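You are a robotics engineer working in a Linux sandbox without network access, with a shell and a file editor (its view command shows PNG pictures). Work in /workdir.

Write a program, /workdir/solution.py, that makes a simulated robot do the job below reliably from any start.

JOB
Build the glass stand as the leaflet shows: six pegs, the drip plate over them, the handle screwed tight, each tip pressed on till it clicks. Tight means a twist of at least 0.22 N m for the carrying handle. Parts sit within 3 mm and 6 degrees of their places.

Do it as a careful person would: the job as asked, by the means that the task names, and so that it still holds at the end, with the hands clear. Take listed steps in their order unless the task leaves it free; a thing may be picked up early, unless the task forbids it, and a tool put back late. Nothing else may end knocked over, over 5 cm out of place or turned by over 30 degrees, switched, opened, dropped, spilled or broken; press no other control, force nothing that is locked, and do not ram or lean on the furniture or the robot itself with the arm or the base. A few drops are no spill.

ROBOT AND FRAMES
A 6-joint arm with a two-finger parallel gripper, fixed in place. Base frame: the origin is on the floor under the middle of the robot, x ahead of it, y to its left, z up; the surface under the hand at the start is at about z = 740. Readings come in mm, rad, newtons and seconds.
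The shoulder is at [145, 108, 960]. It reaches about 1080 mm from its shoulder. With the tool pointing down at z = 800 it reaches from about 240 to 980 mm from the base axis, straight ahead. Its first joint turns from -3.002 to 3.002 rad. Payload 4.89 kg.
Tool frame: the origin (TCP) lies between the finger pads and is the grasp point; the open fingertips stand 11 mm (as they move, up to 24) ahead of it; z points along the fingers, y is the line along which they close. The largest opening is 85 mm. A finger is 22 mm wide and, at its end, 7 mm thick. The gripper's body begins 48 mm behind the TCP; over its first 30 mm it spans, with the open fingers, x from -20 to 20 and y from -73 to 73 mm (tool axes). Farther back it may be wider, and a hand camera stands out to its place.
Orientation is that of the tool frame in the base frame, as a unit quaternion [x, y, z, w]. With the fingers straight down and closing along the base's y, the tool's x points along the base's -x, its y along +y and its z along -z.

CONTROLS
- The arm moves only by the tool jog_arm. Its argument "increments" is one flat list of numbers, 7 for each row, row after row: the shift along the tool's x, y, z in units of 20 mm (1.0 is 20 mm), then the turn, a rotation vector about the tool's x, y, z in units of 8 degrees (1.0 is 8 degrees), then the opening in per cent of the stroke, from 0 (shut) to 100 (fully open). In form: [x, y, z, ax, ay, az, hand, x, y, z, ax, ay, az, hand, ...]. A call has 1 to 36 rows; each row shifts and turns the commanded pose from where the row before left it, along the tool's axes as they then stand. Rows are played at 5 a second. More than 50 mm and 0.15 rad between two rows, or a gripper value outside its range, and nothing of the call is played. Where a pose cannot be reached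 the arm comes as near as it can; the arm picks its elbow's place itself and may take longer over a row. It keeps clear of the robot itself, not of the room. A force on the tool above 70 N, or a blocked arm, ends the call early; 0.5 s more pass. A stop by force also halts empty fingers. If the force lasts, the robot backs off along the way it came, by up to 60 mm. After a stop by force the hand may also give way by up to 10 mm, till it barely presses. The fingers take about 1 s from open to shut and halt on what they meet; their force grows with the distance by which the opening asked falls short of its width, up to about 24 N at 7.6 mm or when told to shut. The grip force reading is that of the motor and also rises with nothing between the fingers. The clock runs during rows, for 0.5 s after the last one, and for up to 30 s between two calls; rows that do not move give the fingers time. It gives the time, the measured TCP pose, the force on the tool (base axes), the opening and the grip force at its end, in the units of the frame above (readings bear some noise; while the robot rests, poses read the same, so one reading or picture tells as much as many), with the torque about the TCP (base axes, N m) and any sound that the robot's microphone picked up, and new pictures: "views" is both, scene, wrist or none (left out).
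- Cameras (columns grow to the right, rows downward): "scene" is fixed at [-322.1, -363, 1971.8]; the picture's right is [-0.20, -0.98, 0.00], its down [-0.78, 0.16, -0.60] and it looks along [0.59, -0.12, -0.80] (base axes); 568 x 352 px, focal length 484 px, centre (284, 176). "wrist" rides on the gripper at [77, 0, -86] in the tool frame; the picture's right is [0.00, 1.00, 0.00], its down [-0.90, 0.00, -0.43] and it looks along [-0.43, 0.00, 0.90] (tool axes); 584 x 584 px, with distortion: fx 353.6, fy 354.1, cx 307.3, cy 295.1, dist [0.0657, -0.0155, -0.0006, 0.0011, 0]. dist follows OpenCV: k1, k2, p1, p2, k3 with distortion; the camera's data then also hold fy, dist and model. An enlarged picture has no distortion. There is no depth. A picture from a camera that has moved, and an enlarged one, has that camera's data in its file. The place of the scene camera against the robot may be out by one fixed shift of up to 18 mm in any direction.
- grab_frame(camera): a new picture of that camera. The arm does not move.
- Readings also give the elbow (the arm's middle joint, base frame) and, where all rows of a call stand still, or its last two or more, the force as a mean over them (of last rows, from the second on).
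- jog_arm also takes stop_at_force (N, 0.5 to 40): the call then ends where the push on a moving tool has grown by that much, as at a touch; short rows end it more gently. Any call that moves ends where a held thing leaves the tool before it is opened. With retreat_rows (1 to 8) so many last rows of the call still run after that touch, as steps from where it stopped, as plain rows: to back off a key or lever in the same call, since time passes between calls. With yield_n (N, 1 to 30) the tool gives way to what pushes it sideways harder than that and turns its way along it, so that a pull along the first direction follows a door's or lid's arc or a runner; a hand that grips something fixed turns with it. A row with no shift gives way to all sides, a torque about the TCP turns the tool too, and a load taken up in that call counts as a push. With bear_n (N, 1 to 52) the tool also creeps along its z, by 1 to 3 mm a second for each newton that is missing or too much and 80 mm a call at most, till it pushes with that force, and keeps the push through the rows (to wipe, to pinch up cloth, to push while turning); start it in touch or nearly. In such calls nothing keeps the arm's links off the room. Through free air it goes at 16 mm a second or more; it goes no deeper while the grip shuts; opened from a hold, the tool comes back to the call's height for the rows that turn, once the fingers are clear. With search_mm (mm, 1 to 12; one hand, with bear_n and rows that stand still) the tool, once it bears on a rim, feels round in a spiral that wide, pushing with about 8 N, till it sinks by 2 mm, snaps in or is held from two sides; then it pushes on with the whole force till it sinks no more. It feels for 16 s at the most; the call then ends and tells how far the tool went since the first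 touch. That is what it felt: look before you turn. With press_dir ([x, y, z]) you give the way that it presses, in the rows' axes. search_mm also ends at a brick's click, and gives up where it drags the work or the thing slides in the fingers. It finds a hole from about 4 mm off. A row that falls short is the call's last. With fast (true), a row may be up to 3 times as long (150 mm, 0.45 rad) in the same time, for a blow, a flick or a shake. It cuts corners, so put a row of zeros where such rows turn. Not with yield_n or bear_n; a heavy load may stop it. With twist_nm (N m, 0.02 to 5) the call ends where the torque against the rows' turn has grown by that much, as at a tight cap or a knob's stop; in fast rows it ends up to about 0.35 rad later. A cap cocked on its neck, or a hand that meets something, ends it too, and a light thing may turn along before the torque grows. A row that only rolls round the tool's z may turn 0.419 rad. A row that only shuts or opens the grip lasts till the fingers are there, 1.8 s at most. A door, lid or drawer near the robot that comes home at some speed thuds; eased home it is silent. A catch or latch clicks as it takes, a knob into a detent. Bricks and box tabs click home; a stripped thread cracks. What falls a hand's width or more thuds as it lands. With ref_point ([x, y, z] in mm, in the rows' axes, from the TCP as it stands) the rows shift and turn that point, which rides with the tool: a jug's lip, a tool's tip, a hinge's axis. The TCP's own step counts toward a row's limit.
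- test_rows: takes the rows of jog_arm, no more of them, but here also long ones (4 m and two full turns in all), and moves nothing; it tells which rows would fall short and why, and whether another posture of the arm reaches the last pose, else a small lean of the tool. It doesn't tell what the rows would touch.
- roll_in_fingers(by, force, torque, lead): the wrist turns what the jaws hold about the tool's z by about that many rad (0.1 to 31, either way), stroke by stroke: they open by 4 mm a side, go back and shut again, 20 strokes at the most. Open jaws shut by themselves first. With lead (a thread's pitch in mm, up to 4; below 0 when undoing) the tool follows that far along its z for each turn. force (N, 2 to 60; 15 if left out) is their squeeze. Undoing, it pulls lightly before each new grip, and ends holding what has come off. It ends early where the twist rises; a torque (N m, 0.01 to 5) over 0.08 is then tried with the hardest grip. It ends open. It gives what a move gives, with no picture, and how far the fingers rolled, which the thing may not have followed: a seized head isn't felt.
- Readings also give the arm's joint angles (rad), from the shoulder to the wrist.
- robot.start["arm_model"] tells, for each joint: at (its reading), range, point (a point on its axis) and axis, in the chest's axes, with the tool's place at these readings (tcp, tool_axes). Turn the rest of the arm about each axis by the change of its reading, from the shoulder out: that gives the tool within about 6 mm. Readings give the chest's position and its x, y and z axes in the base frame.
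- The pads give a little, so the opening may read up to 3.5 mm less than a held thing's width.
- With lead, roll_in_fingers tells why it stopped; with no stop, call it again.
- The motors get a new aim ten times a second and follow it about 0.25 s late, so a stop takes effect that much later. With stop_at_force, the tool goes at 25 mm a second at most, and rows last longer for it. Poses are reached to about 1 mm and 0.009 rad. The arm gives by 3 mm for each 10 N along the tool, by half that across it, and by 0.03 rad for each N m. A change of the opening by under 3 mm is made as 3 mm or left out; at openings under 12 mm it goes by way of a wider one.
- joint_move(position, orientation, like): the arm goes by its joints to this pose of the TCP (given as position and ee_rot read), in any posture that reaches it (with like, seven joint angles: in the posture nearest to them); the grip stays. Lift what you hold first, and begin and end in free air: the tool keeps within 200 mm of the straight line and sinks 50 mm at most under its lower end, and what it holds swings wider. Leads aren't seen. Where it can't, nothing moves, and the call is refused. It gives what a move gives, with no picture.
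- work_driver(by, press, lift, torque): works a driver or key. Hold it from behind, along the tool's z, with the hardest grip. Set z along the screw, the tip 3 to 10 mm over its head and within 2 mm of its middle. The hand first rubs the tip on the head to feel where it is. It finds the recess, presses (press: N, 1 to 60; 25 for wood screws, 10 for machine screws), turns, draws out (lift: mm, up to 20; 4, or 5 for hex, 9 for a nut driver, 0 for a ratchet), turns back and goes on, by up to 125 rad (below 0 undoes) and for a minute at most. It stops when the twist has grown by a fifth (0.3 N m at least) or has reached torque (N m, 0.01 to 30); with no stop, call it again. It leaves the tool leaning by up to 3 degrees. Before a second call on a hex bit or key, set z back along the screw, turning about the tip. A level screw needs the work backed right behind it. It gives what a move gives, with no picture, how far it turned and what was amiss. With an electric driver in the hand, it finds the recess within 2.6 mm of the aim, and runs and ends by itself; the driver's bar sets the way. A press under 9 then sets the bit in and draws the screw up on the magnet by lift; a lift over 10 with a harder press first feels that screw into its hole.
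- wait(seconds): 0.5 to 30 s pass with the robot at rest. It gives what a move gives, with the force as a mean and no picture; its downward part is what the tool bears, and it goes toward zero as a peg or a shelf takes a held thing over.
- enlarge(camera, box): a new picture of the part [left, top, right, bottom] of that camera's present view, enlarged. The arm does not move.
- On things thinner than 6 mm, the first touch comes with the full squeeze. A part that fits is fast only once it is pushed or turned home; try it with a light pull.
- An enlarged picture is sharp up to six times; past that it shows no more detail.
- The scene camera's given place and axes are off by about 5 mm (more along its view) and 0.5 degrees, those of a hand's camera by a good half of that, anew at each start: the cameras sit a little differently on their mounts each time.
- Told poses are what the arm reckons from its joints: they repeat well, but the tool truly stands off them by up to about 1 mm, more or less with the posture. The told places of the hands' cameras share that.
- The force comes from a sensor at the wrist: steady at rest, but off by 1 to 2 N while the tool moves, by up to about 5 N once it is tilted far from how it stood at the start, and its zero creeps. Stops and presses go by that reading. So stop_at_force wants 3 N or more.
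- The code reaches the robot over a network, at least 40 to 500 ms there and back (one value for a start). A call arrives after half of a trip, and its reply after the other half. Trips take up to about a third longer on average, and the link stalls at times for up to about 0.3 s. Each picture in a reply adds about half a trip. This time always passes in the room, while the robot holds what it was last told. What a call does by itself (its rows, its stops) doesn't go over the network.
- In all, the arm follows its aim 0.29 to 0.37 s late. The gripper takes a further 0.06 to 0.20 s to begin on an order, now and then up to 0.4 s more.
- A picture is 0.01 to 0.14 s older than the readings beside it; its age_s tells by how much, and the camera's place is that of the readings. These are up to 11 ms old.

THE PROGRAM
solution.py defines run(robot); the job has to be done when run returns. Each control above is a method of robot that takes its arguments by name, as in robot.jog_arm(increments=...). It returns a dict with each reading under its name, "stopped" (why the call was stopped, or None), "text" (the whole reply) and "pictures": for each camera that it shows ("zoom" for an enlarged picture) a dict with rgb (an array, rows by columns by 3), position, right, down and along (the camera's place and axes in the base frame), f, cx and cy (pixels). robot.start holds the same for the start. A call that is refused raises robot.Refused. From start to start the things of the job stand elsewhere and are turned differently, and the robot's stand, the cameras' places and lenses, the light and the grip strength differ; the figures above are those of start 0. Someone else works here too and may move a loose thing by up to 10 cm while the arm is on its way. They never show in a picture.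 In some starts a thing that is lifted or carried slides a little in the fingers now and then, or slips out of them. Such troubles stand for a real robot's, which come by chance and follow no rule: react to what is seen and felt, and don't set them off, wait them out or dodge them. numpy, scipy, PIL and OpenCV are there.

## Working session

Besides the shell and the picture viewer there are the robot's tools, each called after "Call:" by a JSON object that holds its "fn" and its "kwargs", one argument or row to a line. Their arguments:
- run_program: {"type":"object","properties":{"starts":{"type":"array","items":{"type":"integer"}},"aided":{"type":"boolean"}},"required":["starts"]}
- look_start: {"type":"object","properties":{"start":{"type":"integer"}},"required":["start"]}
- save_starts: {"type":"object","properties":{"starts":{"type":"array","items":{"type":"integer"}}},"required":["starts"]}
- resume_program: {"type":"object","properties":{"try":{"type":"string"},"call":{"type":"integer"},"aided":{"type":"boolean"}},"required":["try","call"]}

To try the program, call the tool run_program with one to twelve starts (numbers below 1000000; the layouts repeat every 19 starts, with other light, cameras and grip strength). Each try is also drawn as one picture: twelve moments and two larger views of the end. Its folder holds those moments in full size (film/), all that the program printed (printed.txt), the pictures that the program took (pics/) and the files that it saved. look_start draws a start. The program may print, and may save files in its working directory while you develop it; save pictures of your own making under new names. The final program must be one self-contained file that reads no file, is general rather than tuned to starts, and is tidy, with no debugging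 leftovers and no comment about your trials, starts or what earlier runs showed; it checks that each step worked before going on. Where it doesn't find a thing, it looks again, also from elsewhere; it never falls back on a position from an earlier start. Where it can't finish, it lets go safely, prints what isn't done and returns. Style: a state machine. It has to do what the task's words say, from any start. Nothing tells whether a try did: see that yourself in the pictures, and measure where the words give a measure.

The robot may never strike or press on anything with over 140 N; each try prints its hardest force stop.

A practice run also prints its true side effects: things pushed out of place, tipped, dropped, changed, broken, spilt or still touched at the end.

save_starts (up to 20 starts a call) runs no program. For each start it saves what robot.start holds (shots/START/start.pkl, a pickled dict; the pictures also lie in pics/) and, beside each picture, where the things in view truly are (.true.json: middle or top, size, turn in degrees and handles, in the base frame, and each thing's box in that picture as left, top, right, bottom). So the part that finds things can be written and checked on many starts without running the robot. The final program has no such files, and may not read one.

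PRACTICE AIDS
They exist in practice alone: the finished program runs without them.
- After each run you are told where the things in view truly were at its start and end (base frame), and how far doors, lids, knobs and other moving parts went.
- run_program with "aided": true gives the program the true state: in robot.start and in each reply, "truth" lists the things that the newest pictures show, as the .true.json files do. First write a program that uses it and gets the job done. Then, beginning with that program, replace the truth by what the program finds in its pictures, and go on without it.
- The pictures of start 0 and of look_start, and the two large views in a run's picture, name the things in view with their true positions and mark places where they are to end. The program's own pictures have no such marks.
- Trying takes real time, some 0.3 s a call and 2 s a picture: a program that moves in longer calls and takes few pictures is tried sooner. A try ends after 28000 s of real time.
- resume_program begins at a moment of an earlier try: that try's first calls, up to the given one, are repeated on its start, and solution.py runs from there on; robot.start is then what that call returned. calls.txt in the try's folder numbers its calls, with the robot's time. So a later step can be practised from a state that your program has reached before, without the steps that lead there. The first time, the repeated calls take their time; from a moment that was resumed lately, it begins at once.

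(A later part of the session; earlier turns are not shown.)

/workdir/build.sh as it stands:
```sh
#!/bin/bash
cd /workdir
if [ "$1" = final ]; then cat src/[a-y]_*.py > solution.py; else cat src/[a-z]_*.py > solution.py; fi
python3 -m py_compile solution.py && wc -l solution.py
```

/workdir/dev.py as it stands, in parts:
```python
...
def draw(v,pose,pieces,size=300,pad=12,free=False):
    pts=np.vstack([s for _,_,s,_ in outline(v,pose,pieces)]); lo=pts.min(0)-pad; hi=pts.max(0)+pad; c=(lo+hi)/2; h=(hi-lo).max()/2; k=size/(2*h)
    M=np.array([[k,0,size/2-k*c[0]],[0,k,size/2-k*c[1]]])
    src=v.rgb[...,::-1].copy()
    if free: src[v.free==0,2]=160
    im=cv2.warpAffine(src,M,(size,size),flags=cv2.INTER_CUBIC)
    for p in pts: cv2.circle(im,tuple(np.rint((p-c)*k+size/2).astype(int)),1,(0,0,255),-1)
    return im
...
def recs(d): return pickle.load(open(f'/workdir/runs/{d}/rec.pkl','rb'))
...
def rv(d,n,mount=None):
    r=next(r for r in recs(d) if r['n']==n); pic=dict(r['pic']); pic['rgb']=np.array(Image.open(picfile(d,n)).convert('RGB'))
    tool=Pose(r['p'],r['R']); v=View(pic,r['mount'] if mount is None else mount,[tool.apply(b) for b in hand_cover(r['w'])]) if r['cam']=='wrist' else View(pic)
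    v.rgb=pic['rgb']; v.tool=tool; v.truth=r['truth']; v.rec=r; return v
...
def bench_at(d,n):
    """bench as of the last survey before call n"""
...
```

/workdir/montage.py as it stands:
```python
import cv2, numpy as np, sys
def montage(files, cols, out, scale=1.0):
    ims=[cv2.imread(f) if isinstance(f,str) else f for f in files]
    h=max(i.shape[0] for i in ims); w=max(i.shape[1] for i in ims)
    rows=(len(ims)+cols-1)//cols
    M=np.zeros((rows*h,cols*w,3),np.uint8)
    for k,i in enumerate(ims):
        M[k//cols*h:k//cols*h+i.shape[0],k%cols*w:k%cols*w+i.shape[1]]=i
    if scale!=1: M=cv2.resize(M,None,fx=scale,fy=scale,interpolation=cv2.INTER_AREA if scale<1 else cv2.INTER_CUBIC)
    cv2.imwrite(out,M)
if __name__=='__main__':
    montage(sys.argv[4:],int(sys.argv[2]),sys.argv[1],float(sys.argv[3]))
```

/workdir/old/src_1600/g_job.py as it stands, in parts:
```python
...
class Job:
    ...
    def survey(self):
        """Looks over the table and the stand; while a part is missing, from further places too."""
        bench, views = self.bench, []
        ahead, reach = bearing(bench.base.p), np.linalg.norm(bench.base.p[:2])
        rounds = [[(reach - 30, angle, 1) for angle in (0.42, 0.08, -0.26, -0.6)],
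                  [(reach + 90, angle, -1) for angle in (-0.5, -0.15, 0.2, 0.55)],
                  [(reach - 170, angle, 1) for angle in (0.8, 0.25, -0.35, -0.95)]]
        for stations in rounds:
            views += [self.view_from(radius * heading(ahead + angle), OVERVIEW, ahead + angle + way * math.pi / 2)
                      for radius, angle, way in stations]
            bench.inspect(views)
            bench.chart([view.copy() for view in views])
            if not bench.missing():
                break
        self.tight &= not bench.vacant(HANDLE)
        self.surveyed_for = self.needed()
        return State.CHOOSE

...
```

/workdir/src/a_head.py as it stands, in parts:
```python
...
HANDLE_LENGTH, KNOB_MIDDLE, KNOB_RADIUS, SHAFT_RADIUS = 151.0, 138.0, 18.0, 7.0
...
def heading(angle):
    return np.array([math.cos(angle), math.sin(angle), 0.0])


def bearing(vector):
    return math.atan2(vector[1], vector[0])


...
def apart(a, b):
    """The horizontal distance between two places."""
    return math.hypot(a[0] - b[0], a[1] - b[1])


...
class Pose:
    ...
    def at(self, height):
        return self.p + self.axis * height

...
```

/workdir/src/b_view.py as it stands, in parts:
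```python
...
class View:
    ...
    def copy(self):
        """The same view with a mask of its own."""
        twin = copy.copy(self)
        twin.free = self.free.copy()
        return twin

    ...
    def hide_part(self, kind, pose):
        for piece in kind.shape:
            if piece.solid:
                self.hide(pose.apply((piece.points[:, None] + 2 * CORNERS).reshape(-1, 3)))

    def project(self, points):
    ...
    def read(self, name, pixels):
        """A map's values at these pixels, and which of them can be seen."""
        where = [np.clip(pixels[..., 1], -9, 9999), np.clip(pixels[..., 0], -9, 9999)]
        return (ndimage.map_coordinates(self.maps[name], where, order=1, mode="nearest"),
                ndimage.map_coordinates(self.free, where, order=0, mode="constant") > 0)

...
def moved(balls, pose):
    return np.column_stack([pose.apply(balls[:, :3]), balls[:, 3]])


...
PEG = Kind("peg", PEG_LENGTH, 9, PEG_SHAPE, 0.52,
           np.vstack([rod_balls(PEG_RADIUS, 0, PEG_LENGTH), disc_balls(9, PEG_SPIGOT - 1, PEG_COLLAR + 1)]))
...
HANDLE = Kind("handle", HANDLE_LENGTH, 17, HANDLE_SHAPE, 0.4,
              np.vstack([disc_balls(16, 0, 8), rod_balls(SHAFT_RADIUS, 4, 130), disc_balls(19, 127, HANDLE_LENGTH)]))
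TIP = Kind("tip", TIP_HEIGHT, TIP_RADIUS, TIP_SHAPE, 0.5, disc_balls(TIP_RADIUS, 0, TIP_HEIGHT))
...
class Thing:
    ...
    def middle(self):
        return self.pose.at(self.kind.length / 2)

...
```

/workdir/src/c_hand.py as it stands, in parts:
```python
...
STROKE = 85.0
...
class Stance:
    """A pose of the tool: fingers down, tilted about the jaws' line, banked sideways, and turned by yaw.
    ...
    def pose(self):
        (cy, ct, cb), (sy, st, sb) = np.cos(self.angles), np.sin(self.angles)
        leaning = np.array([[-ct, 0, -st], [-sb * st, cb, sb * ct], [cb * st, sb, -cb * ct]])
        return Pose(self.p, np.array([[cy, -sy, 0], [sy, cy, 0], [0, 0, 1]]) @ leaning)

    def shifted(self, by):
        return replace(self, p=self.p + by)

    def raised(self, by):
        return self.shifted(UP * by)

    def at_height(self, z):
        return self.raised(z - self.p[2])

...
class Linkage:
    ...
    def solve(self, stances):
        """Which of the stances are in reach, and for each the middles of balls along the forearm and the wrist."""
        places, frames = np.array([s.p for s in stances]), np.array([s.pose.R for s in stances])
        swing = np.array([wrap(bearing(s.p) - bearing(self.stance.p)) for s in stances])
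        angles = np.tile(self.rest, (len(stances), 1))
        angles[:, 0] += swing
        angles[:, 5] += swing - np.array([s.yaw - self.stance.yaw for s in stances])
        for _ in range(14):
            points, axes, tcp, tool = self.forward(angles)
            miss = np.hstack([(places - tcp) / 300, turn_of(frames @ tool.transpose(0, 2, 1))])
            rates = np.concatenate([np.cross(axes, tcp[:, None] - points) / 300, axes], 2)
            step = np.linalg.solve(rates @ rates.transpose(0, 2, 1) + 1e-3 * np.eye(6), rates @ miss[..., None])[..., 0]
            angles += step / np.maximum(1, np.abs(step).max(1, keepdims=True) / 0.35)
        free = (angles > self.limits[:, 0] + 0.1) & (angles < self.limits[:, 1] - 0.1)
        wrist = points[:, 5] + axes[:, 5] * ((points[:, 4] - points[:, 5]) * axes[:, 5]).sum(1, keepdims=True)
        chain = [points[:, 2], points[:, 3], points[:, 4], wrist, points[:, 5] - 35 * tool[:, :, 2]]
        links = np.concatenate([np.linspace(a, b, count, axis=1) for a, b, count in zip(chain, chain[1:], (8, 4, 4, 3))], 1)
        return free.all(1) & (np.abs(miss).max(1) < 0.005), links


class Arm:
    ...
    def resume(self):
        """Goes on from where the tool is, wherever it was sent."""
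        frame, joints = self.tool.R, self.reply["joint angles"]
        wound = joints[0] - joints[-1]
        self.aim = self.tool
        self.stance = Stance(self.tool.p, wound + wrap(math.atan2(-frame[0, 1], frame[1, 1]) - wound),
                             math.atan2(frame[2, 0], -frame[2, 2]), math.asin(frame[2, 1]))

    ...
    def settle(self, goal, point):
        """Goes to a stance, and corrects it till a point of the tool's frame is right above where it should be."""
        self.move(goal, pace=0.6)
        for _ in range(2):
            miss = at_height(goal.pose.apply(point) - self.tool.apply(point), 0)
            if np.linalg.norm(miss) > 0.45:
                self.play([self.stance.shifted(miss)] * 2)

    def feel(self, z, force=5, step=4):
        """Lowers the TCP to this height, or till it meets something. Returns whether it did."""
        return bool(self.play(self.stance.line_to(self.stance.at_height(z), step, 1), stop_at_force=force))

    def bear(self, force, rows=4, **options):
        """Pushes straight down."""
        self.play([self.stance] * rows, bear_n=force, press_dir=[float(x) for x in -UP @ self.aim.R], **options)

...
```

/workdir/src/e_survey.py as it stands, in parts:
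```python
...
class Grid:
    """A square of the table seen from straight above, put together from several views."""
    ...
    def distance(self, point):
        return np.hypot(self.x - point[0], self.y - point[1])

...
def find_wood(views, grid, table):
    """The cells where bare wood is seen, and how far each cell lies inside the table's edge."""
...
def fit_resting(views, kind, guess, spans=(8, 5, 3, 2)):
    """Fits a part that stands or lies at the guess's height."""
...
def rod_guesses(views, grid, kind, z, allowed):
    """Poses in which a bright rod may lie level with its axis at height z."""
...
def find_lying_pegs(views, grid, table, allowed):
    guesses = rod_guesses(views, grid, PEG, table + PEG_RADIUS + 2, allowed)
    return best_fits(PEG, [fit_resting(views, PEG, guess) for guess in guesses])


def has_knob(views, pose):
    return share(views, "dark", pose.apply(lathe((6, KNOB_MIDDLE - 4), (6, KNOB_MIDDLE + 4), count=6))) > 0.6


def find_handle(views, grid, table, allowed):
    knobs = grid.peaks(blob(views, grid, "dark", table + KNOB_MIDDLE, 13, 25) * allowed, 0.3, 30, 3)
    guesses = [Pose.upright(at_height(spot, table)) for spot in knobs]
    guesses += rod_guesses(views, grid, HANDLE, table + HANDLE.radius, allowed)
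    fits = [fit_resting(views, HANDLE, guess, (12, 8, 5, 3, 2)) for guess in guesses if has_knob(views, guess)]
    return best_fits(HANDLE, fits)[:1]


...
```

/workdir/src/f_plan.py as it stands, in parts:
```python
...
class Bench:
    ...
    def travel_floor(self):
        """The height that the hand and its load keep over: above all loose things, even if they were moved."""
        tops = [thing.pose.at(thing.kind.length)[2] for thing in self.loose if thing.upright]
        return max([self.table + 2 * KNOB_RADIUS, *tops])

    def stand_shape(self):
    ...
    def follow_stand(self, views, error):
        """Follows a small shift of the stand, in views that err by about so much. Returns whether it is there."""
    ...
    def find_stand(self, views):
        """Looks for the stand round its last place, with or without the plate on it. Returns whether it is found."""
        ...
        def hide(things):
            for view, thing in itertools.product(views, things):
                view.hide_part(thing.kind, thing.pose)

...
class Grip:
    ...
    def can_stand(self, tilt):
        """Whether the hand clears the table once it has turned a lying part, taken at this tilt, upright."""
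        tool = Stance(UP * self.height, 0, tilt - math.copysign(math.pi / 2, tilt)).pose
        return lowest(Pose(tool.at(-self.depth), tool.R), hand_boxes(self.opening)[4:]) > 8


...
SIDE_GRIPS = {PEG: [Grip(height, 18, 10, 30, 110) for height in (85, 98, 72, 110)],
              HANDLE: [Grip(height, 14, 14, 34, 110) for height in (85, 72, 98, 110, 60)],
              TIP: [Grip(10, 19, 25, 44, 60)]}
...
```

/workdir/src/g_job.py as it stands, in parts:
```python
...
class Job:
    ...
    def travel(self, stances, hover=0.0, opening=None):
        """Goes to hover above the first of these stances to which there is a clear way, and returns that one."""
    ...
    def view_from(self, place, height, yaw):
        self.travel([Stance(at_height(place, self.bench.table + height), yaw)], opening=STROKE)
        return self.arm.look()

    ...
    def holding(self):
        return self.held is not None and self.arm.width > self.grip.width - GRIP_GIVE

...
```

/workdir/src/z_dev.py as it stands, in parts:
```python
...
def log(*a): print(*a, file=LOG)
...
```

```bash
        """Feels with shut fingers for a top near this point, and returns how much higher it is."""
        arm, expected = self.arm, top + UP * fingertip(0)
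        options = [(Stance(expected + 8 * UP, yaw), 0) for yaw in yaws_at(top)]
        arm.settle(self.travel(self.planner.rank(options, 0, arm.stance.yaw), 7, opening=0).raised(7), np.zeros(3))
        if not arm.feel(expected[2] - 12, force=4, step=2):
            raise Trouble("the fingers felt nothing where they should")
        return arm.tool.p[2] - expected[2]

    def push_to_click(self, seated):
        """Pushes ever harder on a tip, which is home at this height of the TCP, and eases off again."""
        arm, clicks = self.arm, self.arm.clicks
        for force in (15, 24, 34):
            goal = arm.stance.at_height(seated - ARM_GIVE * force)
            arm.play(arm.stance.line_to(goal, 2, 1) + [goal] * 2)
            if arm.clicks > clicks or arm.tool.p[2] < seated + 1.5:
                break
        arm.move(arm.stance.at_height(arm.tool.p[2]))

    def holding(self):
        return self.held is not None and self.arm.width > self.grip.width - GRIP_GIVE

    def check_hold(self):
        if not self.holding():
            raise Trouble(f"the {self.held.kind.name} has left the fingers")

    def let_go(self, opening=None):
        self.arm.set_opening(opening or self.grip.opening)
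        self.arm.resume()
        self.held = None

    def look_at_hold(self):
        """Measures how the part sits in the fingers. Returns the view and how far its foot had moved."""
        self.check_hold()
        kind, view, expected = self.held.kind, self.arm.look(), self.arm.tool @ self.hold
        doubt = {PLATE: (3, 3, 3, 0.03, 0.03, 0.05), TIP: (3, 0.5, 2, 0, 0, 0)}.get(kind, (2, 0.5, 3, 0.005, 0.05, 0))
        pose, quality = fit_part([view], kind.shape, expected, doubt, self.grip.height, (12, 8, 5, 3, 2))
        if quality < 0.8 * kind.least_fit:
            raise Trouble(f"the {kind.name} is not seen in the fingers as it was taken")
        self.hold = self.arm.tool.inverse() @ pose
        view.hide_part(kind, pose)
        return view, np.linalg.norm(pose.p - expected.p)

    def bring(self, options, hover):
        """Carries the part to hover above the best of some (foot, yaw, drawback), and measures it there.

        Returns the chosen foot, the yaw and the last view.
        """
        stances = [(placing(self.hold, foot, yaw), drawback) for foot, yaw, drawback in options]
        chosen = self.travel(self.planner.rank(stances, self.grip.opening, self.arm.stance.yaw), hover)
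        foot = chosen.pose.apply(self.hold.p)
        for _ in range(3):
            view, slide = self.look_at_hold()
            if slide < 4:
                return foot, chosen.yaw, view
            self.arm.move(placing(self.hold, foot, chosen.yaw).raised(hover), pace=0.5)
        raise Trouble(f"the {self.held.kind.name} does not keep still in the fingers")

    def lower(self, stance, step, insist):
        """Lowers the part to this stance, and returns whether it got there.

        Once it has entered, or if told to insist, it is pushed harder and the way is felt for.
        """
        arm = self.arm
        arm.settle(stance.raised(step.entry + 5), self.hold.p)
        for force, search in ((5, 0), (12, 0), (5, 3), (20, 0)):
            if search:
                arm.bear(12, search_mm=search)
                arm.resume()
            met = arm.feel(stance.p[2] - step.slack - 5, force, step=3)
            self.check_hold()
            if not met:
                raise Trouble(f"the {self.held.kind.name} met no seat")
            above = arm.tool.p[2] - stance.p[2]
            if above < step.slack:
                return True
            if above > step.entry - 4 and not insist:
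                break
        return False

    def plate_yaw(self):
        """A yaw at which the held plate's holes are over the pegs."""
        return self.bench.base.yaw - (Stance(UP, 0).pose @ self.hold).yaw

    def insert(self, place, yaws):
        """Carries the part above its seat, measures both and lowers it; where it snags, it measures anew.

        yaws are the (yaw, drawback) pairs to choose from. Returns the stance that it was lowered to.
        """
        bench, kind = self.bench, self.held.kind
        step = STEPS[kind]
        for attempt in range(4):
            expected = bench.seat(kind, place).at(step.rest)
            _, yaw, view = self.bring([(expected, *choice) for choice in yaws], step.entry + step.hover)
            if kind is PLATE:
                yaw += wrap(self.plate_yaw() - yaw, SIXTH)
            elif not bench.follow_stand([view], error=0.5):
                raise Trouble("the stand is no longer where it was")
            foot = bench.seat(kind, place).at(step.rest)
            stance = placing(self.hold, foot, yaw)
            if apart(foot, expected) < 5 and self.lower(stance, step, insist=attempt > 1):
                bench.fitted[kind].add(place)
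                return stance
        raise Trouble(f"the {kind.name} did not go down to its seat")

    def ways_to_take(self, thing):
        """The (grip, stance) pairs for which there is room, the best first."""
        ways = grasps(thing, self.bench.table)
        grips = {stance: grip for grip, stance, _ in ways}
        ranked = self.planner.rank([way[1:] for way in ways], ways[0][0].opening, self.arm.stance.yaw, without=thing)
        return [(grips[stance], stance) for stance in ranked]

    def approach(self, thing):
        """Hovers over a thing and measures it, till it stays where it was seen. Returns the grip and the stance."""
        spans = (14, 8, 5, 3, 2)
        for _ in range(3):
            ways = self.ways_to_take(thing)
            if not ways:
                raise Trouble(f"there is no room to take the {thing.kind.name}")
            chosen = self.travel([stance for _, stance in ways], ways[0][0].hover, ways[0][0].opening)
            grip = next(grip for grip, stance in ways if stance is chosen)
            views, before = [self.arm.look()], thing.pose
            if thing.kind is TIP:
                pose, quality = fit_tip(views, thing.middle, self.bench.table, spans)
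            else:
                pose, quality = fit_resting(views, thing.kind, before, spans)
            if quality < thing.kind.least_fit:
                raise Trouble(f"the {thing.kind.name} is no longer where it was seen")
            thing.pose = pose
            if apart(pose.at(grip.height), before.at(grip.height)) < 4 and pose.axis @ before.axis > 0.97:
                return grip, min((stance for other, stance, _ in grasps(thing, self.bench.table) if other == grip),
                                 key=lambda stance: np.abs(stance.angles - chosen.angles).sum())
        raise Trouble(f"the views of the {thing.kind.name} do not agree")

    def close_on(self, thing, grip):
        """Shuts the fingers on a thing and checks by their width that they hold it."""
        arm = self.arm
        arm.set_opening(0)
        if not -GRIP_GIVE < arm.width - grip.width < 2:
            raise Trouble(f"the fingers closed to {arm.width:.1f} mm on the {thing.kind.name}")
        self.held, self.grip, self.hold = thing, grip, arm.tool.inverse() @ thing.pose
        if thing.kind is not PLATE:
            axis = unit(self.hold.axis * [1, 0, 1])
            self.hold = Pose(self.hold.at(grip.height) * [1, 0, 1] - axis * grip.height,
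                             np.column_stack([np.cross([0, 1, 0], axis), [0, 1, 0], axis]))

    def take_knob(self, yaw):
        arm, grip = self.arm, UPRIGHT_GRIPS[HANDLE]
        handle = Thing(HANDLE, self.bench.seat(HANDLE))
        stance = Stance(handle.pose.at(grip.height + grip.depth + 2), yaw)
        if apart(arm.stance.p, stance.p) > 6 or arm.opening != grip.opening:
            self.travel([stance], grip.hover, grip.opening)
            if arm.feel(stance.p[2]) and arm.tool.p[2] > stance.p[2] + 3:
                raise Trouble("the fingers met something on their way to the handle")
        arm.settle(stance, np.zeros(3))
        self.close_on(handle, grip)

    def screw(self, yaw):
        """Turns the held handle to this yaw or till it bites, and then in small steps. Returns the twist reached."""
        arm, rest, most = self.arm, self.arm.twist, 0.0
        bitten = arm.play(arm.stance.line_to(replace(arm.stance, yaw=yaw), 1, 0.2), bear_n=4, twist_nm=0.15)
        arm.resume()
        for _ in range(12 if bitten else 0):
            arm.play([replace(arm.stance, yaw=arm.stance.yaw - 0.05)] * 2)
            most = max(most, arm.twist - rest)
            if most > TIGHT_AIM:
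                break
        return most

    def put_back(self):
        """Returns what the fingers still hold to where it was taken, opens them and rises."""
        arm = self.arm
        arm.resume()
        if self.holding() and self.taken_at is not None:
            stance, self.taken_at = self.taken_at, None
            arm.settle(self.travel([stance], 45).raised(25), np.zeros(3))
            arm.feel(stance.p[2] - 5, step=3)
            if self.held.kind is PEG and self.held.upright and arm.tool.p[2] > stance.p[2] + 8:
                arm.bear(12, search_mm=4)
                arm.resume()
        self.let_go(max(arm.opening, min(arm.width + 18, STROKE)))
        self.rise()

    # The states.

    def locate(self):
        """Finds the base from above, first where the scene camera suggests it."""
        bench = self.bench
        self.rise()
        scene = self.arm.look("scene")
        hints = disc_spots([scene], Grid((300, 0), 900, 6), "dark", BASE_RADIUS, bench.table + BASE_HEIGHT)
        places = [hint for hint in hints if 350 < np.linalg.norm(hint) < 900]
        for place in places + [600 * heading(angle) for angle in (-0.7, -1.4, 0, 0.7, 1.4)]:
            view = self.view_from(place, OVERVIEW, bearing(place))
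            bench.base = find_wheel([view], Grid(place, 400, 3), bench.table, BASE)
            if bench.base is not None:
                return State.CALIBRATE
        raise Trouble("the base was not found")

    def calibrate(self):
        """Feels the base's height, and fits its place and the camera's seat to views from all round."""
        arm, bench = self.arm, self.bench
        centre, ahead = bench.base.p, bearing(bench.base.p)
        views = [self.view_from(centre + back * heading(ahead + yaw), height, ahead + yaw)
                 for yaw, back, height in ((1.7, 60, 300), (1.7, 0, 180), (-2.0, 0, 180), (-2.0, 60, 300), (0, 0, 180))]
        table = bench.table + self.touch(centre + 45 * heading(ahead) + UP * BASE_HEIGHT)
        pose, quality = fit_part(views, BASE.shape, Pose(at_height(centre, table), bench.base.R), (5, 5, 0, 0, 0, 0.05),
                                 spans=(12, 8, 5, 3, 2), mount_doubt=(2.5, 2.5, 4, 0.004, 0.004, 0.004))
        if quality < 0.6:
            raise Trouble("the views of the base do not agree")
        bench.table, bench.base, arm.mount, self.calibrated = table, pose, views[0].mount, True
        return State.SURVEY

    def survey(self):
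        """Looks over the table and the stand; while something is missing, from further places too."""
        bench, views, found = self.bench, [], False
        ahead, reach = bearing(bench.base.p), min(np.linalg.norm(bench.base.p[:2]), 740)
        rounds = [[(reach - 30, angle, 1) for angle in (0.42, 0.08, -0.26, -0.6)],
                  [(reach + 90, angle, -1) for angle in (-0.5, -0.15, 0.2, 0.55)],
                  [(max(reach - 170, 420), angle, 1) for angle in (0.8, 0.25, -0.35, -0.95)]]
        for stations in rounds:
            views += [self.view_from(radius * heading(ahead + angle), OVERVIEW, ahead + angle + way * math.pi / 2)
                      for radius, angle, way in stations]
            found = bench.follow_stand(views, error=3) or bench.find_stand(views)
            if found:
                bench.inspect(views)
                bench.chart(views, thorough=stations is not rounds[0])
                if not any(bench.short_of(kind) for kind in STEPS):
                    break
        if not found:
            raise Trouble("the stand was not found")
        self.surveyed_for = bench.needed()
        return State.CHOOSE

    def choose(self):
        """Picks the next part by the leaflet's order or, if there is no room to take one, a tip that is in the way."""
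        bench, kind, self.tried = self.bench, self.bench.needed(), []
        if bench.fitted[HANDLE] and not bench.tight:
            return State.TIGHTEN
        if kind is not self.surveyed_for:
            return State.SURVEY
        if kind is None:
            return State.PRESS_HOME if bench.fitted[TIP] - bench.clicked else State.LEAVE
        parts = sorted((thing for thing in bench.loose if thing.kind is kind),
                       key=lambda thing: (bench.misses(thing), not thing.upright, apart(thing.middle, bench.base.p)))
        if not parts:
            raise Trouble(f"no {kind.name} was found")
        tips = sorted((thing for thing in bench.loose if thing.kind is TIP and apart(thing.middle, parts[0].middle) < 130),
                      key=lambda thing: apart(thing.middle, parts[0].middle))
        self.target = next(filter(self.ways_to_take, parts + tips), parts[0])
        return State.FETCH

    def fetch(self):
        """Takes the chosen part."""
        arm, thing = self.arm, self.target
        grip, stance = self.approach(thing)
        arm.settle(stance.raised(min(grip.hover, 42)), UP * grip.depth)
        if arm.feel(stance.p[2], step=5) and arm.tool.p[2] > stance.p[2] + 3:
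            raise Trouble(f"the fingers met something on their way to the {thing.kind.name}")
        self.close_on(thing, grip)
        self.bench.loose.remove(thing)
        self.taken_at = stance
        if thing.kind is self.bench.needed() and (thing.upright or thing.kind is PEG):
            return STEPS[thing.kind].state
        return State.SET_DOWN

    def set_down(self):
        """Stands the part on a free place of the table, to take it from above later."""
        arm, bench, kind = self.arm, self.bench, self.held.kind
        shadows = bench.obstacles() * [1, 1, 0, 1]
        spots = [at_height(spot, bench.table) for spot in bench.free_spots
                 if 480 < np.linalg.norm(spot) < 820 and ball_gap(np.array([[*spot, 0, 0]]), shadows) > 70
                 and not (self.held.upright and apart(spot, arm.tool.p) < 150)]
        spots = sorted(spots, key=lambda spot: apart(spot, arm.tool.p))[:60:3]
        outward = 0 if self.hold.axis[0] < 0 else math.pi
        options = [(spot, yaw, apart(spot, arm.tool.p) / 60 + 2 * abs(wrap(yaw + outward - bearing(spot))))
                   for spot in spots for yaw in yaws_at(spot, math.pi / 6)
                   if abs(wrap(yaw + outward - bearing(spot))) < 1.7
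                   and np.linalg.norm(placing(self.hold, spot, yaw).pose.at(-250)[:2]) > 400]
        foot, yaw, _ = self.bring(options, 45)
        stance = placing(self.hold, foot, yaw)
        arm.move(stance.raised(12), pace=0.5)
        if not arm.feel(stance.p[2] - 10, force=4, step=2) or arm.tool.p[2] > stance.p[2] + 8:
            raise Trouble(f"the {kind.name} did not come down on the table")
        self.check_hold()
        bench.loose.append(Thing(kind, Pose.upright(at_height(arm.tool.apply(self.hold.p), bench.table))))
        self.let_go(UPRIGHT_GRIPS[kind].opening)
        return State.CHOOSE

    def set_peg(self):
        bench = self.bench
        place = max(bench.vacant(PEG), key=lambda place: apart(bench.seat(PEG, place).p, self.taken_at.p))
        self.insert(place, [(yaw, 0) for yaw in yaws_at(bench.base.p)])
        self.let_go()
        return State.CHOOSE

    def set_plate(self):
        self.insert(0, [(yaw, 0) for yaw in yaws_at(self.bench.base.p, SIXTH, self.plate_yaw())])
        self.let_go()
        return State.CHOOSE

    def set_handle(self):
        centre = self.bench.base.p
        self.insert(0, [(yaw, 0) for yaw in yaws_at(centre) if yaw > bearing(centre) + 1])
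        self.taken_at = None
        return State.TIGHTEN

    def tighten(self):
        """Turns the handle stroke by stroke till it is tight, and feels whether it is down."""
        bench = self.bench
        swing = self.arm.reply["joint angles"][0] if self.held else bearing(bench.base.p) - 0.25
        self.taken_at = None
        for _ in range(9):
            if self.held is None:
                self.take_knob(swing + 2.6)
            twist = self.screw(swing - 2.3)
            self.let_go()
            if twist > TIGHT_ENOUGH:
                break
        else:
            raise Trouble("the handle does not get tight")
        if self.touch(bench.seat(HANDLE).at(HANDLE_LENGTH)) > 3:
            raise Trouble("the handle is not down on the plate")
        bench.tight = True
        return State.CHOOSE

    def set_tip(self):
        arm, bench, clicks = self.arm, self.bench, self.arm.clicks
        place = max(bench.vacant(TIP), key=lambda place: np.linalg.norm(bench.seat(TIP, place).p[:2]))
        seat = bench.seat(TIP, place).p
        outward = bearing(seat - bench.base.p)
        stance = self.insert(place, [(yaw, 4 * abs(wrap(yaw - outward))) for yaw in yaws_at(seat)])
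        self.taken_at = None
        self.push_to_click(stance.p[2] - STEPS[TIP].rest)
        self.let_go()
        if arm.clicks > clicks:
            bench.clicked.add(place)
        return State.CHOOSE

    def press_home(self):
        """Presses with shut fingers on a tip that is on its peg but was not heard to click."""
        bench = self.bench
        place = min(bench.fitted[TIP] - bench.clicked)
        top = bench.seat(TIP, place).at(TIP_HEIGHT)
        self.touch(top)
        self.push_to_click(top[2] + fingertip(0))
        if self.arm.tool.p[2] > top[2] + fingertip(0) + 2.5:
            raise Trouble("a tip does not go home")
        bench.clicked.add(place)
        return State.CHOOSE

    def recover(self):
        self.put_back()
        return State.SURVEY if self.calibrated else State.LOCATE

    def leave(self):
        self.put_back()
        return State.END


def run(robot):
    Job(robot).run()
E
sed -i "s/'missing', \[k.name for k in b.missing()\]/'missing', [k.name for k in STEPS if b.short_of(k)], 'base', b.base.p, near(BASE, b.base)/" src/z_dev.py
sed -i "s/b.inspect(vs); b.chart(\[v.copy() for v in vs\])/b.inspect(vs); b.chart(vs, len(vs) > 4)/" dev.py
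./build.sh; awk 'length>120{print FILENAME": "FNR": "length}' src/[a-y]_*.py; python3 -m pyflakes solution.py 2>&1 | head
```

```text
1640 solution.py
src/c_hand.py: 114: 124
src/g_job.py: 362: 123
python3.13: No module named pyflakes
```

```bash
cd /workdir && cat > ed.py <<'E'
def sub(path, old, new):
    path='/workdir/src/'+path
    s=open(path).read(); assert s.count(old)==1,(path,old,s.count(old)); open(path,'w').write(s.replace(old,new))
E
python3 - <<'E'
from ed import sub
sub('f_plan.py','''        """The height that the hand and its load keep over: above all loose things, even if they were moved."""
        tops = [thing.pose.at(thing.kind.length)[2] for thing in self.loose if thing.upright]
        return max([self.table + 2 * KNOB_RADIUS, *tops])
''','''        """The height that the hand and its load keep over: above what lies on the table, even if it was moved."""
        standing = any(thing.kind is HANDLE and thing.upright for thing in self.loose)
        return self.table + (HANDLE_LENGTH if standing else 2 * KNOB_RADIUS)
''')
sub('g_job.py','''        self.travel([Stance(at_height(place, self.bench.table + height), yaw)], opening=STROKE)
''','''        """A view from above a place or, if that is out of reach, from near it."""
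        stance = Stance(at_height(place, self.bench.table + height), yaw)
        self.travel([stance.shifted(by * heading(bearing(place))) for by in (0, -50, 50, -100, -200)], opening=STROKE)
''')
sub('g_job.py','''        """Returns what the fingers still hold to where it was taken, opens them and rises."""
        arm = self.arm
        arm.resume()
        if self.holding() and self.taken_at is not None:
            stance, self.taken_at = self.taken_at, None
            arm.settle(self.travel([stance], 45).raised(25), np.zeros(3))
            arm.feel(stance.p[2] - 5, step=3)
            if self.held.kind is PEG and self.held.upright and arm.tool.p[2] > stance.p[2] + 8:
                arm.bear(12, search_mm=4)
                arm.resume()
''','''        """Sets down what the fingers still hold, if it can be done where it was taken, opens them and rises."""
        arm, origin, self.taken_at = self.arm, self.taken_at, None
        arm.resume()
        if self.holding():
            if origin:
                arm.settle(self.travel([origin], 45).raised(25), np.zeros(3))
            arm.feel(self.bench.table, step=3)
            if origin and self.held.kind is PEG and self.held.upright and arm.tool.p[2] > origin.p[2] + 8:
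                arm.bear(12, search_mm=4)
                arm.resume()
''')
sub('g_job.py','''        ahead, reach = bearing(bench.base.p), min(np.linalg.norm(bench.base.p[:2]), 740)
''','''        ahead, reach = bearing(bench.base.p), np.linalg.norm(bench.base.p[:2])
''')
sub('g_job.py','''[(max(reach - 170, 420), angle, 1)''','''[(reach - 170, angle, 1)''')
sub('g_job.py','''        tips = sorted((thing for thing in bench.loose if thing.kind is TIP and apart(thing.middle, parts[0].middle) < 130),
                      key=lambda thing: apart(thing.middle, parts[0].middle))
        self.target = next(filter(self.ways_to_take, parts + tips), parts[0])
''','''        tips = [thing for thing in bench.loose if thing.kind is TIP and apart(thing.middle, parts[0].middle) < 100]
        self.target = next(filter(self.ways_to_take, parts + tips), parts[0])
''')
sub('g_job.py','apart(spot, arm.tool.p) < 150)]','apart(spot, arm.tool.p) < 200)]')
sub('c_hand.py','''        links = np.concatenate([np.linspace(a, b, count, axis=1) for a, b, count in zip(chain, chain[1:], (8, 4, 4, 3))], 1)
        return free.all(1) & (np.abs(miss).max(1) < 0.005), links
''','''        links = [np.linspace(a, b, count, axis=1) for a, b, count in zip(chain, chain[1:], (8, 4, 4, 3))]
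        return free.all(1) & (np.abs(miss).max(1) < 0.005), np.concatenate(links, 1)
''')
E
./build.sh; awk 'length>120{print FILENAME": "FNR": "length}' src/[a-y]_*.py
cat > t41.py <<'E'
from dev import *
for k,gs in SIDE_GRIPS.items():
    for g in gs: print(k.name,g.height,[round(t,2) for t in (0.35,0.52,0.7,-0.35,-0.52,-0.7) if g.can_stand(t)])
for d,n in (('014_start64',60),('014_start53',60),('016_start48',60)):
    t=time.time(); b=bench_at(d,n); print(d,[(t.kind.name,*t.middle.round().astype(int).tolist(),round(math.degrees(t.pose.lean))) for t in b.loose],len(b.holder),round(time.time()-t,1))
    base=b.base; print(b.follow_stand(b.views,3), b.base.p-base.p, b.find_stand(b.views), b.base.p-base.p, b.base.yaw-base.yaw)
    b.fitted[PEG]=set(); t=time.time(); vs=[v.copy() for v in b.views]
    for v in vs:
        for th_ in b.loose:
            if th_.kind in (HANDLE,PEG): v.hide_part(th_.kind,th_.pose)
        v.hide(b.leaflet.reshape(-1,3))
    grid=Grid(b.base.p,620,2.5); wood,inside=find_wood(vs,grid,b.table)
    print('lying',[(x.middle.round()) for x in find_lying_pegs(vs,grid,b.table,inside>0)],time.time()-t)
E
python3 t41.py
```

```text
1641 solution.py
peg 85 [0.35, 0.52, 0.7, -0.35, -0.52, -0.7]
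peg 98 [0.35, 0.52, 0.7, -0.35, -0.52, -0.7]
peg 72 [0.52, 0.7, -0.35, -0.52, -0.7]
peg 110 [0.35, 0.52, 0.7, -0.35, -0.52, -0.7]
handle 85 [0.35, 0.52, 0.7, -0.35, -0.52, -0.7]
handle 72 [0.52, 0.7, -0.35, -0.52, -0.7]
handle 98 [0.35, 0.52, 0.7, -0.35, -0.52, -0.7]
handle 110 [0.35, 0.52, 0.7, -0.35, -0.52, -0.7]
handle 60 [0.52, 0.7, -0.35, -0.52, -0.7]
tip 10 [-0.7]
014_start64 [('drip plate', 762, -218, 752, 0), ('handle', 410, -245, 753, 84), ('tip', 173, -716, 750, 0), ('tip', 140, -576, 750, 0), ('tip', 316, -404, 750, 0), ('tip', 371, -378, 750, 0), ('tip', 254, -409, 750, 0), ('tip', 463, -575, 750, 0), ('peg', 399, -589, 813, 0), ('peg', 363, -625, 813, 0), ('peg', 399, -661, 813, 0), ('peg', 435, -625, 813, 0), ('peg', 328, -661, 813, 0), ('peg', 363, -696, 813, 0)] 6 7.0
True [0.19 0.11 0.  ] True [1.14 0.63 0.  ] 0.004172729308379308
lying [array([ 400., -222.,  745.])] 1.4738235473632812
014_start53 [('drip plate', 775, -157, 752, 0), ('handle', 515, -266, 759, 91), ('tip', 217, -656, 750, 0), ('tip', 345, -417, 750, 0), ('tip', 261, -554, 750, 0), ('tip', 277, -675, 750, 0), ('tip', 606, -641, 750, 0), ('tip', 500, -730, 750, 0), ('peg', 433, -696, 813, 0), ('peg', 362, -696, 813, 0), ('peg', 433, -625, 813, 0), ('peg', 469, -661, 813, 0), ('peg', 397, -731, 813, 0), ('peg', 397, -661, 813, 0)] 6 6.9
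True [-0.  0.  0.] True [-0.11  0.07  0.  ] -0.002341148577880814
lying [] 1.4260997772216797
016_start48 [('drip plate', 795, -285, 751, 0), ('handle', 602, -187, 758, 89), ('tip', 270, -631, 750, 0), ('tip', 170, -592, 750, 0), ('tip', 383, -572, 750, 0), ('tip', 424, -378, 750, 0), ('tip', 527, -727, 750, 0), ('tip', 360, -482, 750, 0), ('peg', 469, -660, 813, 0), ('peg', 398, -660, 813, 0), ('peg', 433, -696, 813, 0), ('peg', 362, -696, 813, 0), ('peg', 433, -625, 813, 0), ('peg', 398, -731, 813, 0)] 6 3.3
True [0.02 0.04 0.  ] True [0.33 0.58 0.  ] -0.005629342460517939
lying [array([ 604., -222.,  750.])] 1.3532166481018066
```

```bash
cd /workdir && cat > t42.py <<'E'
from dev import *
import re
from multiprocessing import Pool
def job(d):
    txt=open(f'/workdir/runs/{d}/log.txt').read(); m=re.search(r'table ([\d.]+) base \[(.*?)\]',txt)
    if not m: return None
    table=float(m.group(1)); p=np.array(m.group(2).split(),float)
    ns=[r['n'] for r in recs(d) if r['state']=='survey'][:4]; vs=[rv(d,n) for n in ns]
    T=[t for v in vs for t in v.truth if t['name']=='carrying handle'][0]
    grid=Grid(p,620,2.5); wood,inside=find_wood(vs,grid,table); allowed=(inside>0)&(grid.distance(p)>112)
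    gs=[g for g in rod_guesses(vs,grid,HANDLE,table+17,allowed) if has_knob(vs,g)]
    out=[]
    for g in gs:
        pose,q=fit_resting(vs,HANDLE,g,(12,8,5,3,2))
        out.append(f"g{(g.at(75.5)-T['centre']).round()} -> {(pose.at(75.5)-T['centre']).round(1)} q{q:.2f} lean{math.degrees(pose.lean):.0f}/{T['tilt']}")
    h=find_handle(vs,grid,table,allowed)
    im=None
    if h:
        v=min(vs,key=lambda v:np.linalg.norm(v.project(h[0].middle)-[292,200])); im=draw(v,h[0].pose,HANDLE.shape,200)
    return d,out,im
ds=sorted(os.path.basename(x) for x in glob.glob('runs/01[34]_*'))
with Pool(4) as P: R=[r for r in P.map(job,ds) if r]
for d,out,im in R: print(d,out)
ims=[im for _,_,im in R if im is not None]; ims+= [np.zeros_like(ims[0])]*(-len(ims)%7)
cv2.imwrite('/tmp/m.png',np.vstack([np.hstack(ims[i:i+7]) for i in range(0,len(ims),7)]))
E
nproc; OMP_NUM_THREADS=1 python3 t42.py
```

```text
2
013_start39 ['g[ 2. -0. -1.] -> [-2.  -0.7 -0.9] q0.74 lean90/90', 'g[312. -60.  -1.] -> [326.5 -55.5  -7.4] q0.19 lean84/90', 'g[69. -8. -1.] -> [65.6 -3.5  0.7] q0.25 lean88/90', 'g[-103.   37.   -1.] -> [-104.2   31.4   -5.8] q0.32 lean96/90']
013_start41 ['g[ 7. -1. -1.] -> [-0.7 -0.3  2.4] q0.72 lean91/90']
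013_start42 ['g[ 5.  4. -1.] -> [-1.  -0.5  1. ] q0.73 lean90/90', 'g[805. 271.  -1.] -> [805.4 268.5  -2.3] q0.22 lean92/90']
013_start43 ['g[ 0.  3. -1.] -> [-2.6 -1.5  0.5] q0.72 lean89/90', 'g[ 238. -164.   -1.] -> [ 236.2 -171.7   -2.6] q0.19 lean86/90']
013_start44 ['g[ 0.  6. -1.] -> [ 1.3 -0.7  2.9] q0.73 lean91/90', 'g[-55. -12.  -1.] -> [-57.6 -15.2  -1.9] q0.24 lean91/90']
013_start45 ['g[-1.  1.  4.] -> [-2.4  1.4  0.6] q0.80 lean85/84', 'g[ 229. -269.    4.] -> [ 244.6 -272.6    4. ] q0.22 lean90/84', 'g[ 254. -224.    4.] -> [ 250.9 -219.9    1.9] q0.17 lean95/84']
013_start46 ['g[ 2.  0. -2.] -> [ 0.3 -1.2  1. ] q0.75 lean90/90', 'g[ 225. -592.   -2.] -> [ 221.9 -597.5   -1.9] q0.35 lean88/90', 'g[ 225. -592.   -2.] -> [ 220.9 -598.1   -2.7] q0.31 lean91/90', 'g[-63.   5.  -2.] -> [-65.5   5.8  -0. ] q0.32 lean89/90']
013_start47 ['g[-1.  3. -2.] -> [-0.8  0.6 -0.8] q0.73 lean88/90', 'g[ 304. -207.   -2.] -> [ 318.4 -209.     0.3] q0.20 lean89/90', 'g[96. -9. -2.] -> [ 99.9 -10.9   0.1] q0.22 lean92/90', 'g[ 336. -159.   -2.] -> [ 348.3 -167.    -3.7] q0.20 lean89/90']
014_start48 ['g[-1.  7. -2.] -> [-2.1 -2.4  1.2] q0.73 lean89/90', 'g[-6. 67. -2.] -> [-6.1 66.5 -2.3] q0.33 lean87/90', 'g[  72. -188.   -2.] -> [  70.  -185.    -1.3] q0.19 lean84/90']
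014_start49 ['g[ 3. -0. -2.] -> [ 0.6 -0.6 -0.5] q0.71 lean89/90', 'g[345. 467.  -2.] -> [350.5 467.8  -1.7] q0.19 lean93/90']
014_start50 ['g[ 2. -4. -1.] -> [1.3 0.3 1.3] q0.66 lean90/90', 'g[297. 189.  -1.] -> [307.7 202.5   0.2] q0.18 lean93/90', 'g[ 252. -424.   -1.] -> [ 254.  -421.    -0.6] q0.34 lean88/90']
014_start51 ['g[  66. -213.  -58.] -> [  66.7 -210.6  -60.2] q0.18 lean89/0', 'g[ -19. -278.  -58.] -> [ -10.2 -286.7  -59.4] q0.18 lean86/0']
014_start52 ['g[ 3.  6. -1.] -> [-1.4  1.5  2.1] q0.71 lean90/90']
014_start53 ['g[-1.  5. -1.] -> [ 0.2  1.2 -0.4] q0.71 lean90/90', 'g[ 1. 63. -1.] -> [ 0.7 63.8  4.2] q0.38 lean85/90', 'g[144. 200.  -1.] -> [127.1 209.   -2.3] q0.34 lean91/90']
014_start54 []
014_start55 ['g[-2.  2. -2.] -> [0.8 0.4 1.4] q0.73 lean91/90', 'g[ 293. -583.   -2.] -> [ 284.6 -584.2   -3.7] q0.23 lean86/90', 'g[ 293. -583.   -2.] -> [ 291.8 -583.2   -1.5] q0.18 lean88/90', 'g[ 245. -603.   -2.] -> [ 246.  -603.9   -1.2] q0.27 lean89/90']
014_start56 ['g[ 6. 10. -1.] -> [0.8 1.3 1.9] q0.89 lean91/90', 'g[529.  70.  -1.] -> [530.2  72.8  -0.5] q0.42 lean91/90']
014_start62 ['g[ 2.  3. -1.] -> [-0.8 -1.4  0.6] q0.71 lean89/90', 'g[ 239. -164.   -1.] -> [ 247.6 -161.2   -3. ] q0.22 lean87/90', 'g[187. 298.  -1.] -> [170.8 324.3   1. ] q0.34 lean85/90']
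014_start63 ['g[ 1.  2. -1.] -> [-0.1 -2.5  2.8] q0.71 lean91/90', 'g[-56. -13.  -1.] -> [-58.8 -17.3  -1.6] q0.28 lean90/90', 'g[-56. -13.  -1.] -> [-55.6 -12.8   0.4] q0.26 lean85/90']
014_start64 ['g[ 2. -2.  5.] -> [0.2 1.  0.9] q0.81 lean85/84', 'g[ 232. -269.    5.] -> [ 247.4 -274.4    4. ] q0.38 lean89/84', 'g[ 202. -304.    5.] -> [ 198.8 -298.8    0.1] q0.29 lean90/84', 'g[ 202. -304.    5.] -> [ 194.7 -300.     1.6] q0.33 lean91/84', 'g[ 257. -227.    5.] -> [ 254.8 -226.7    4.2] q0.30 lean93/84']
```

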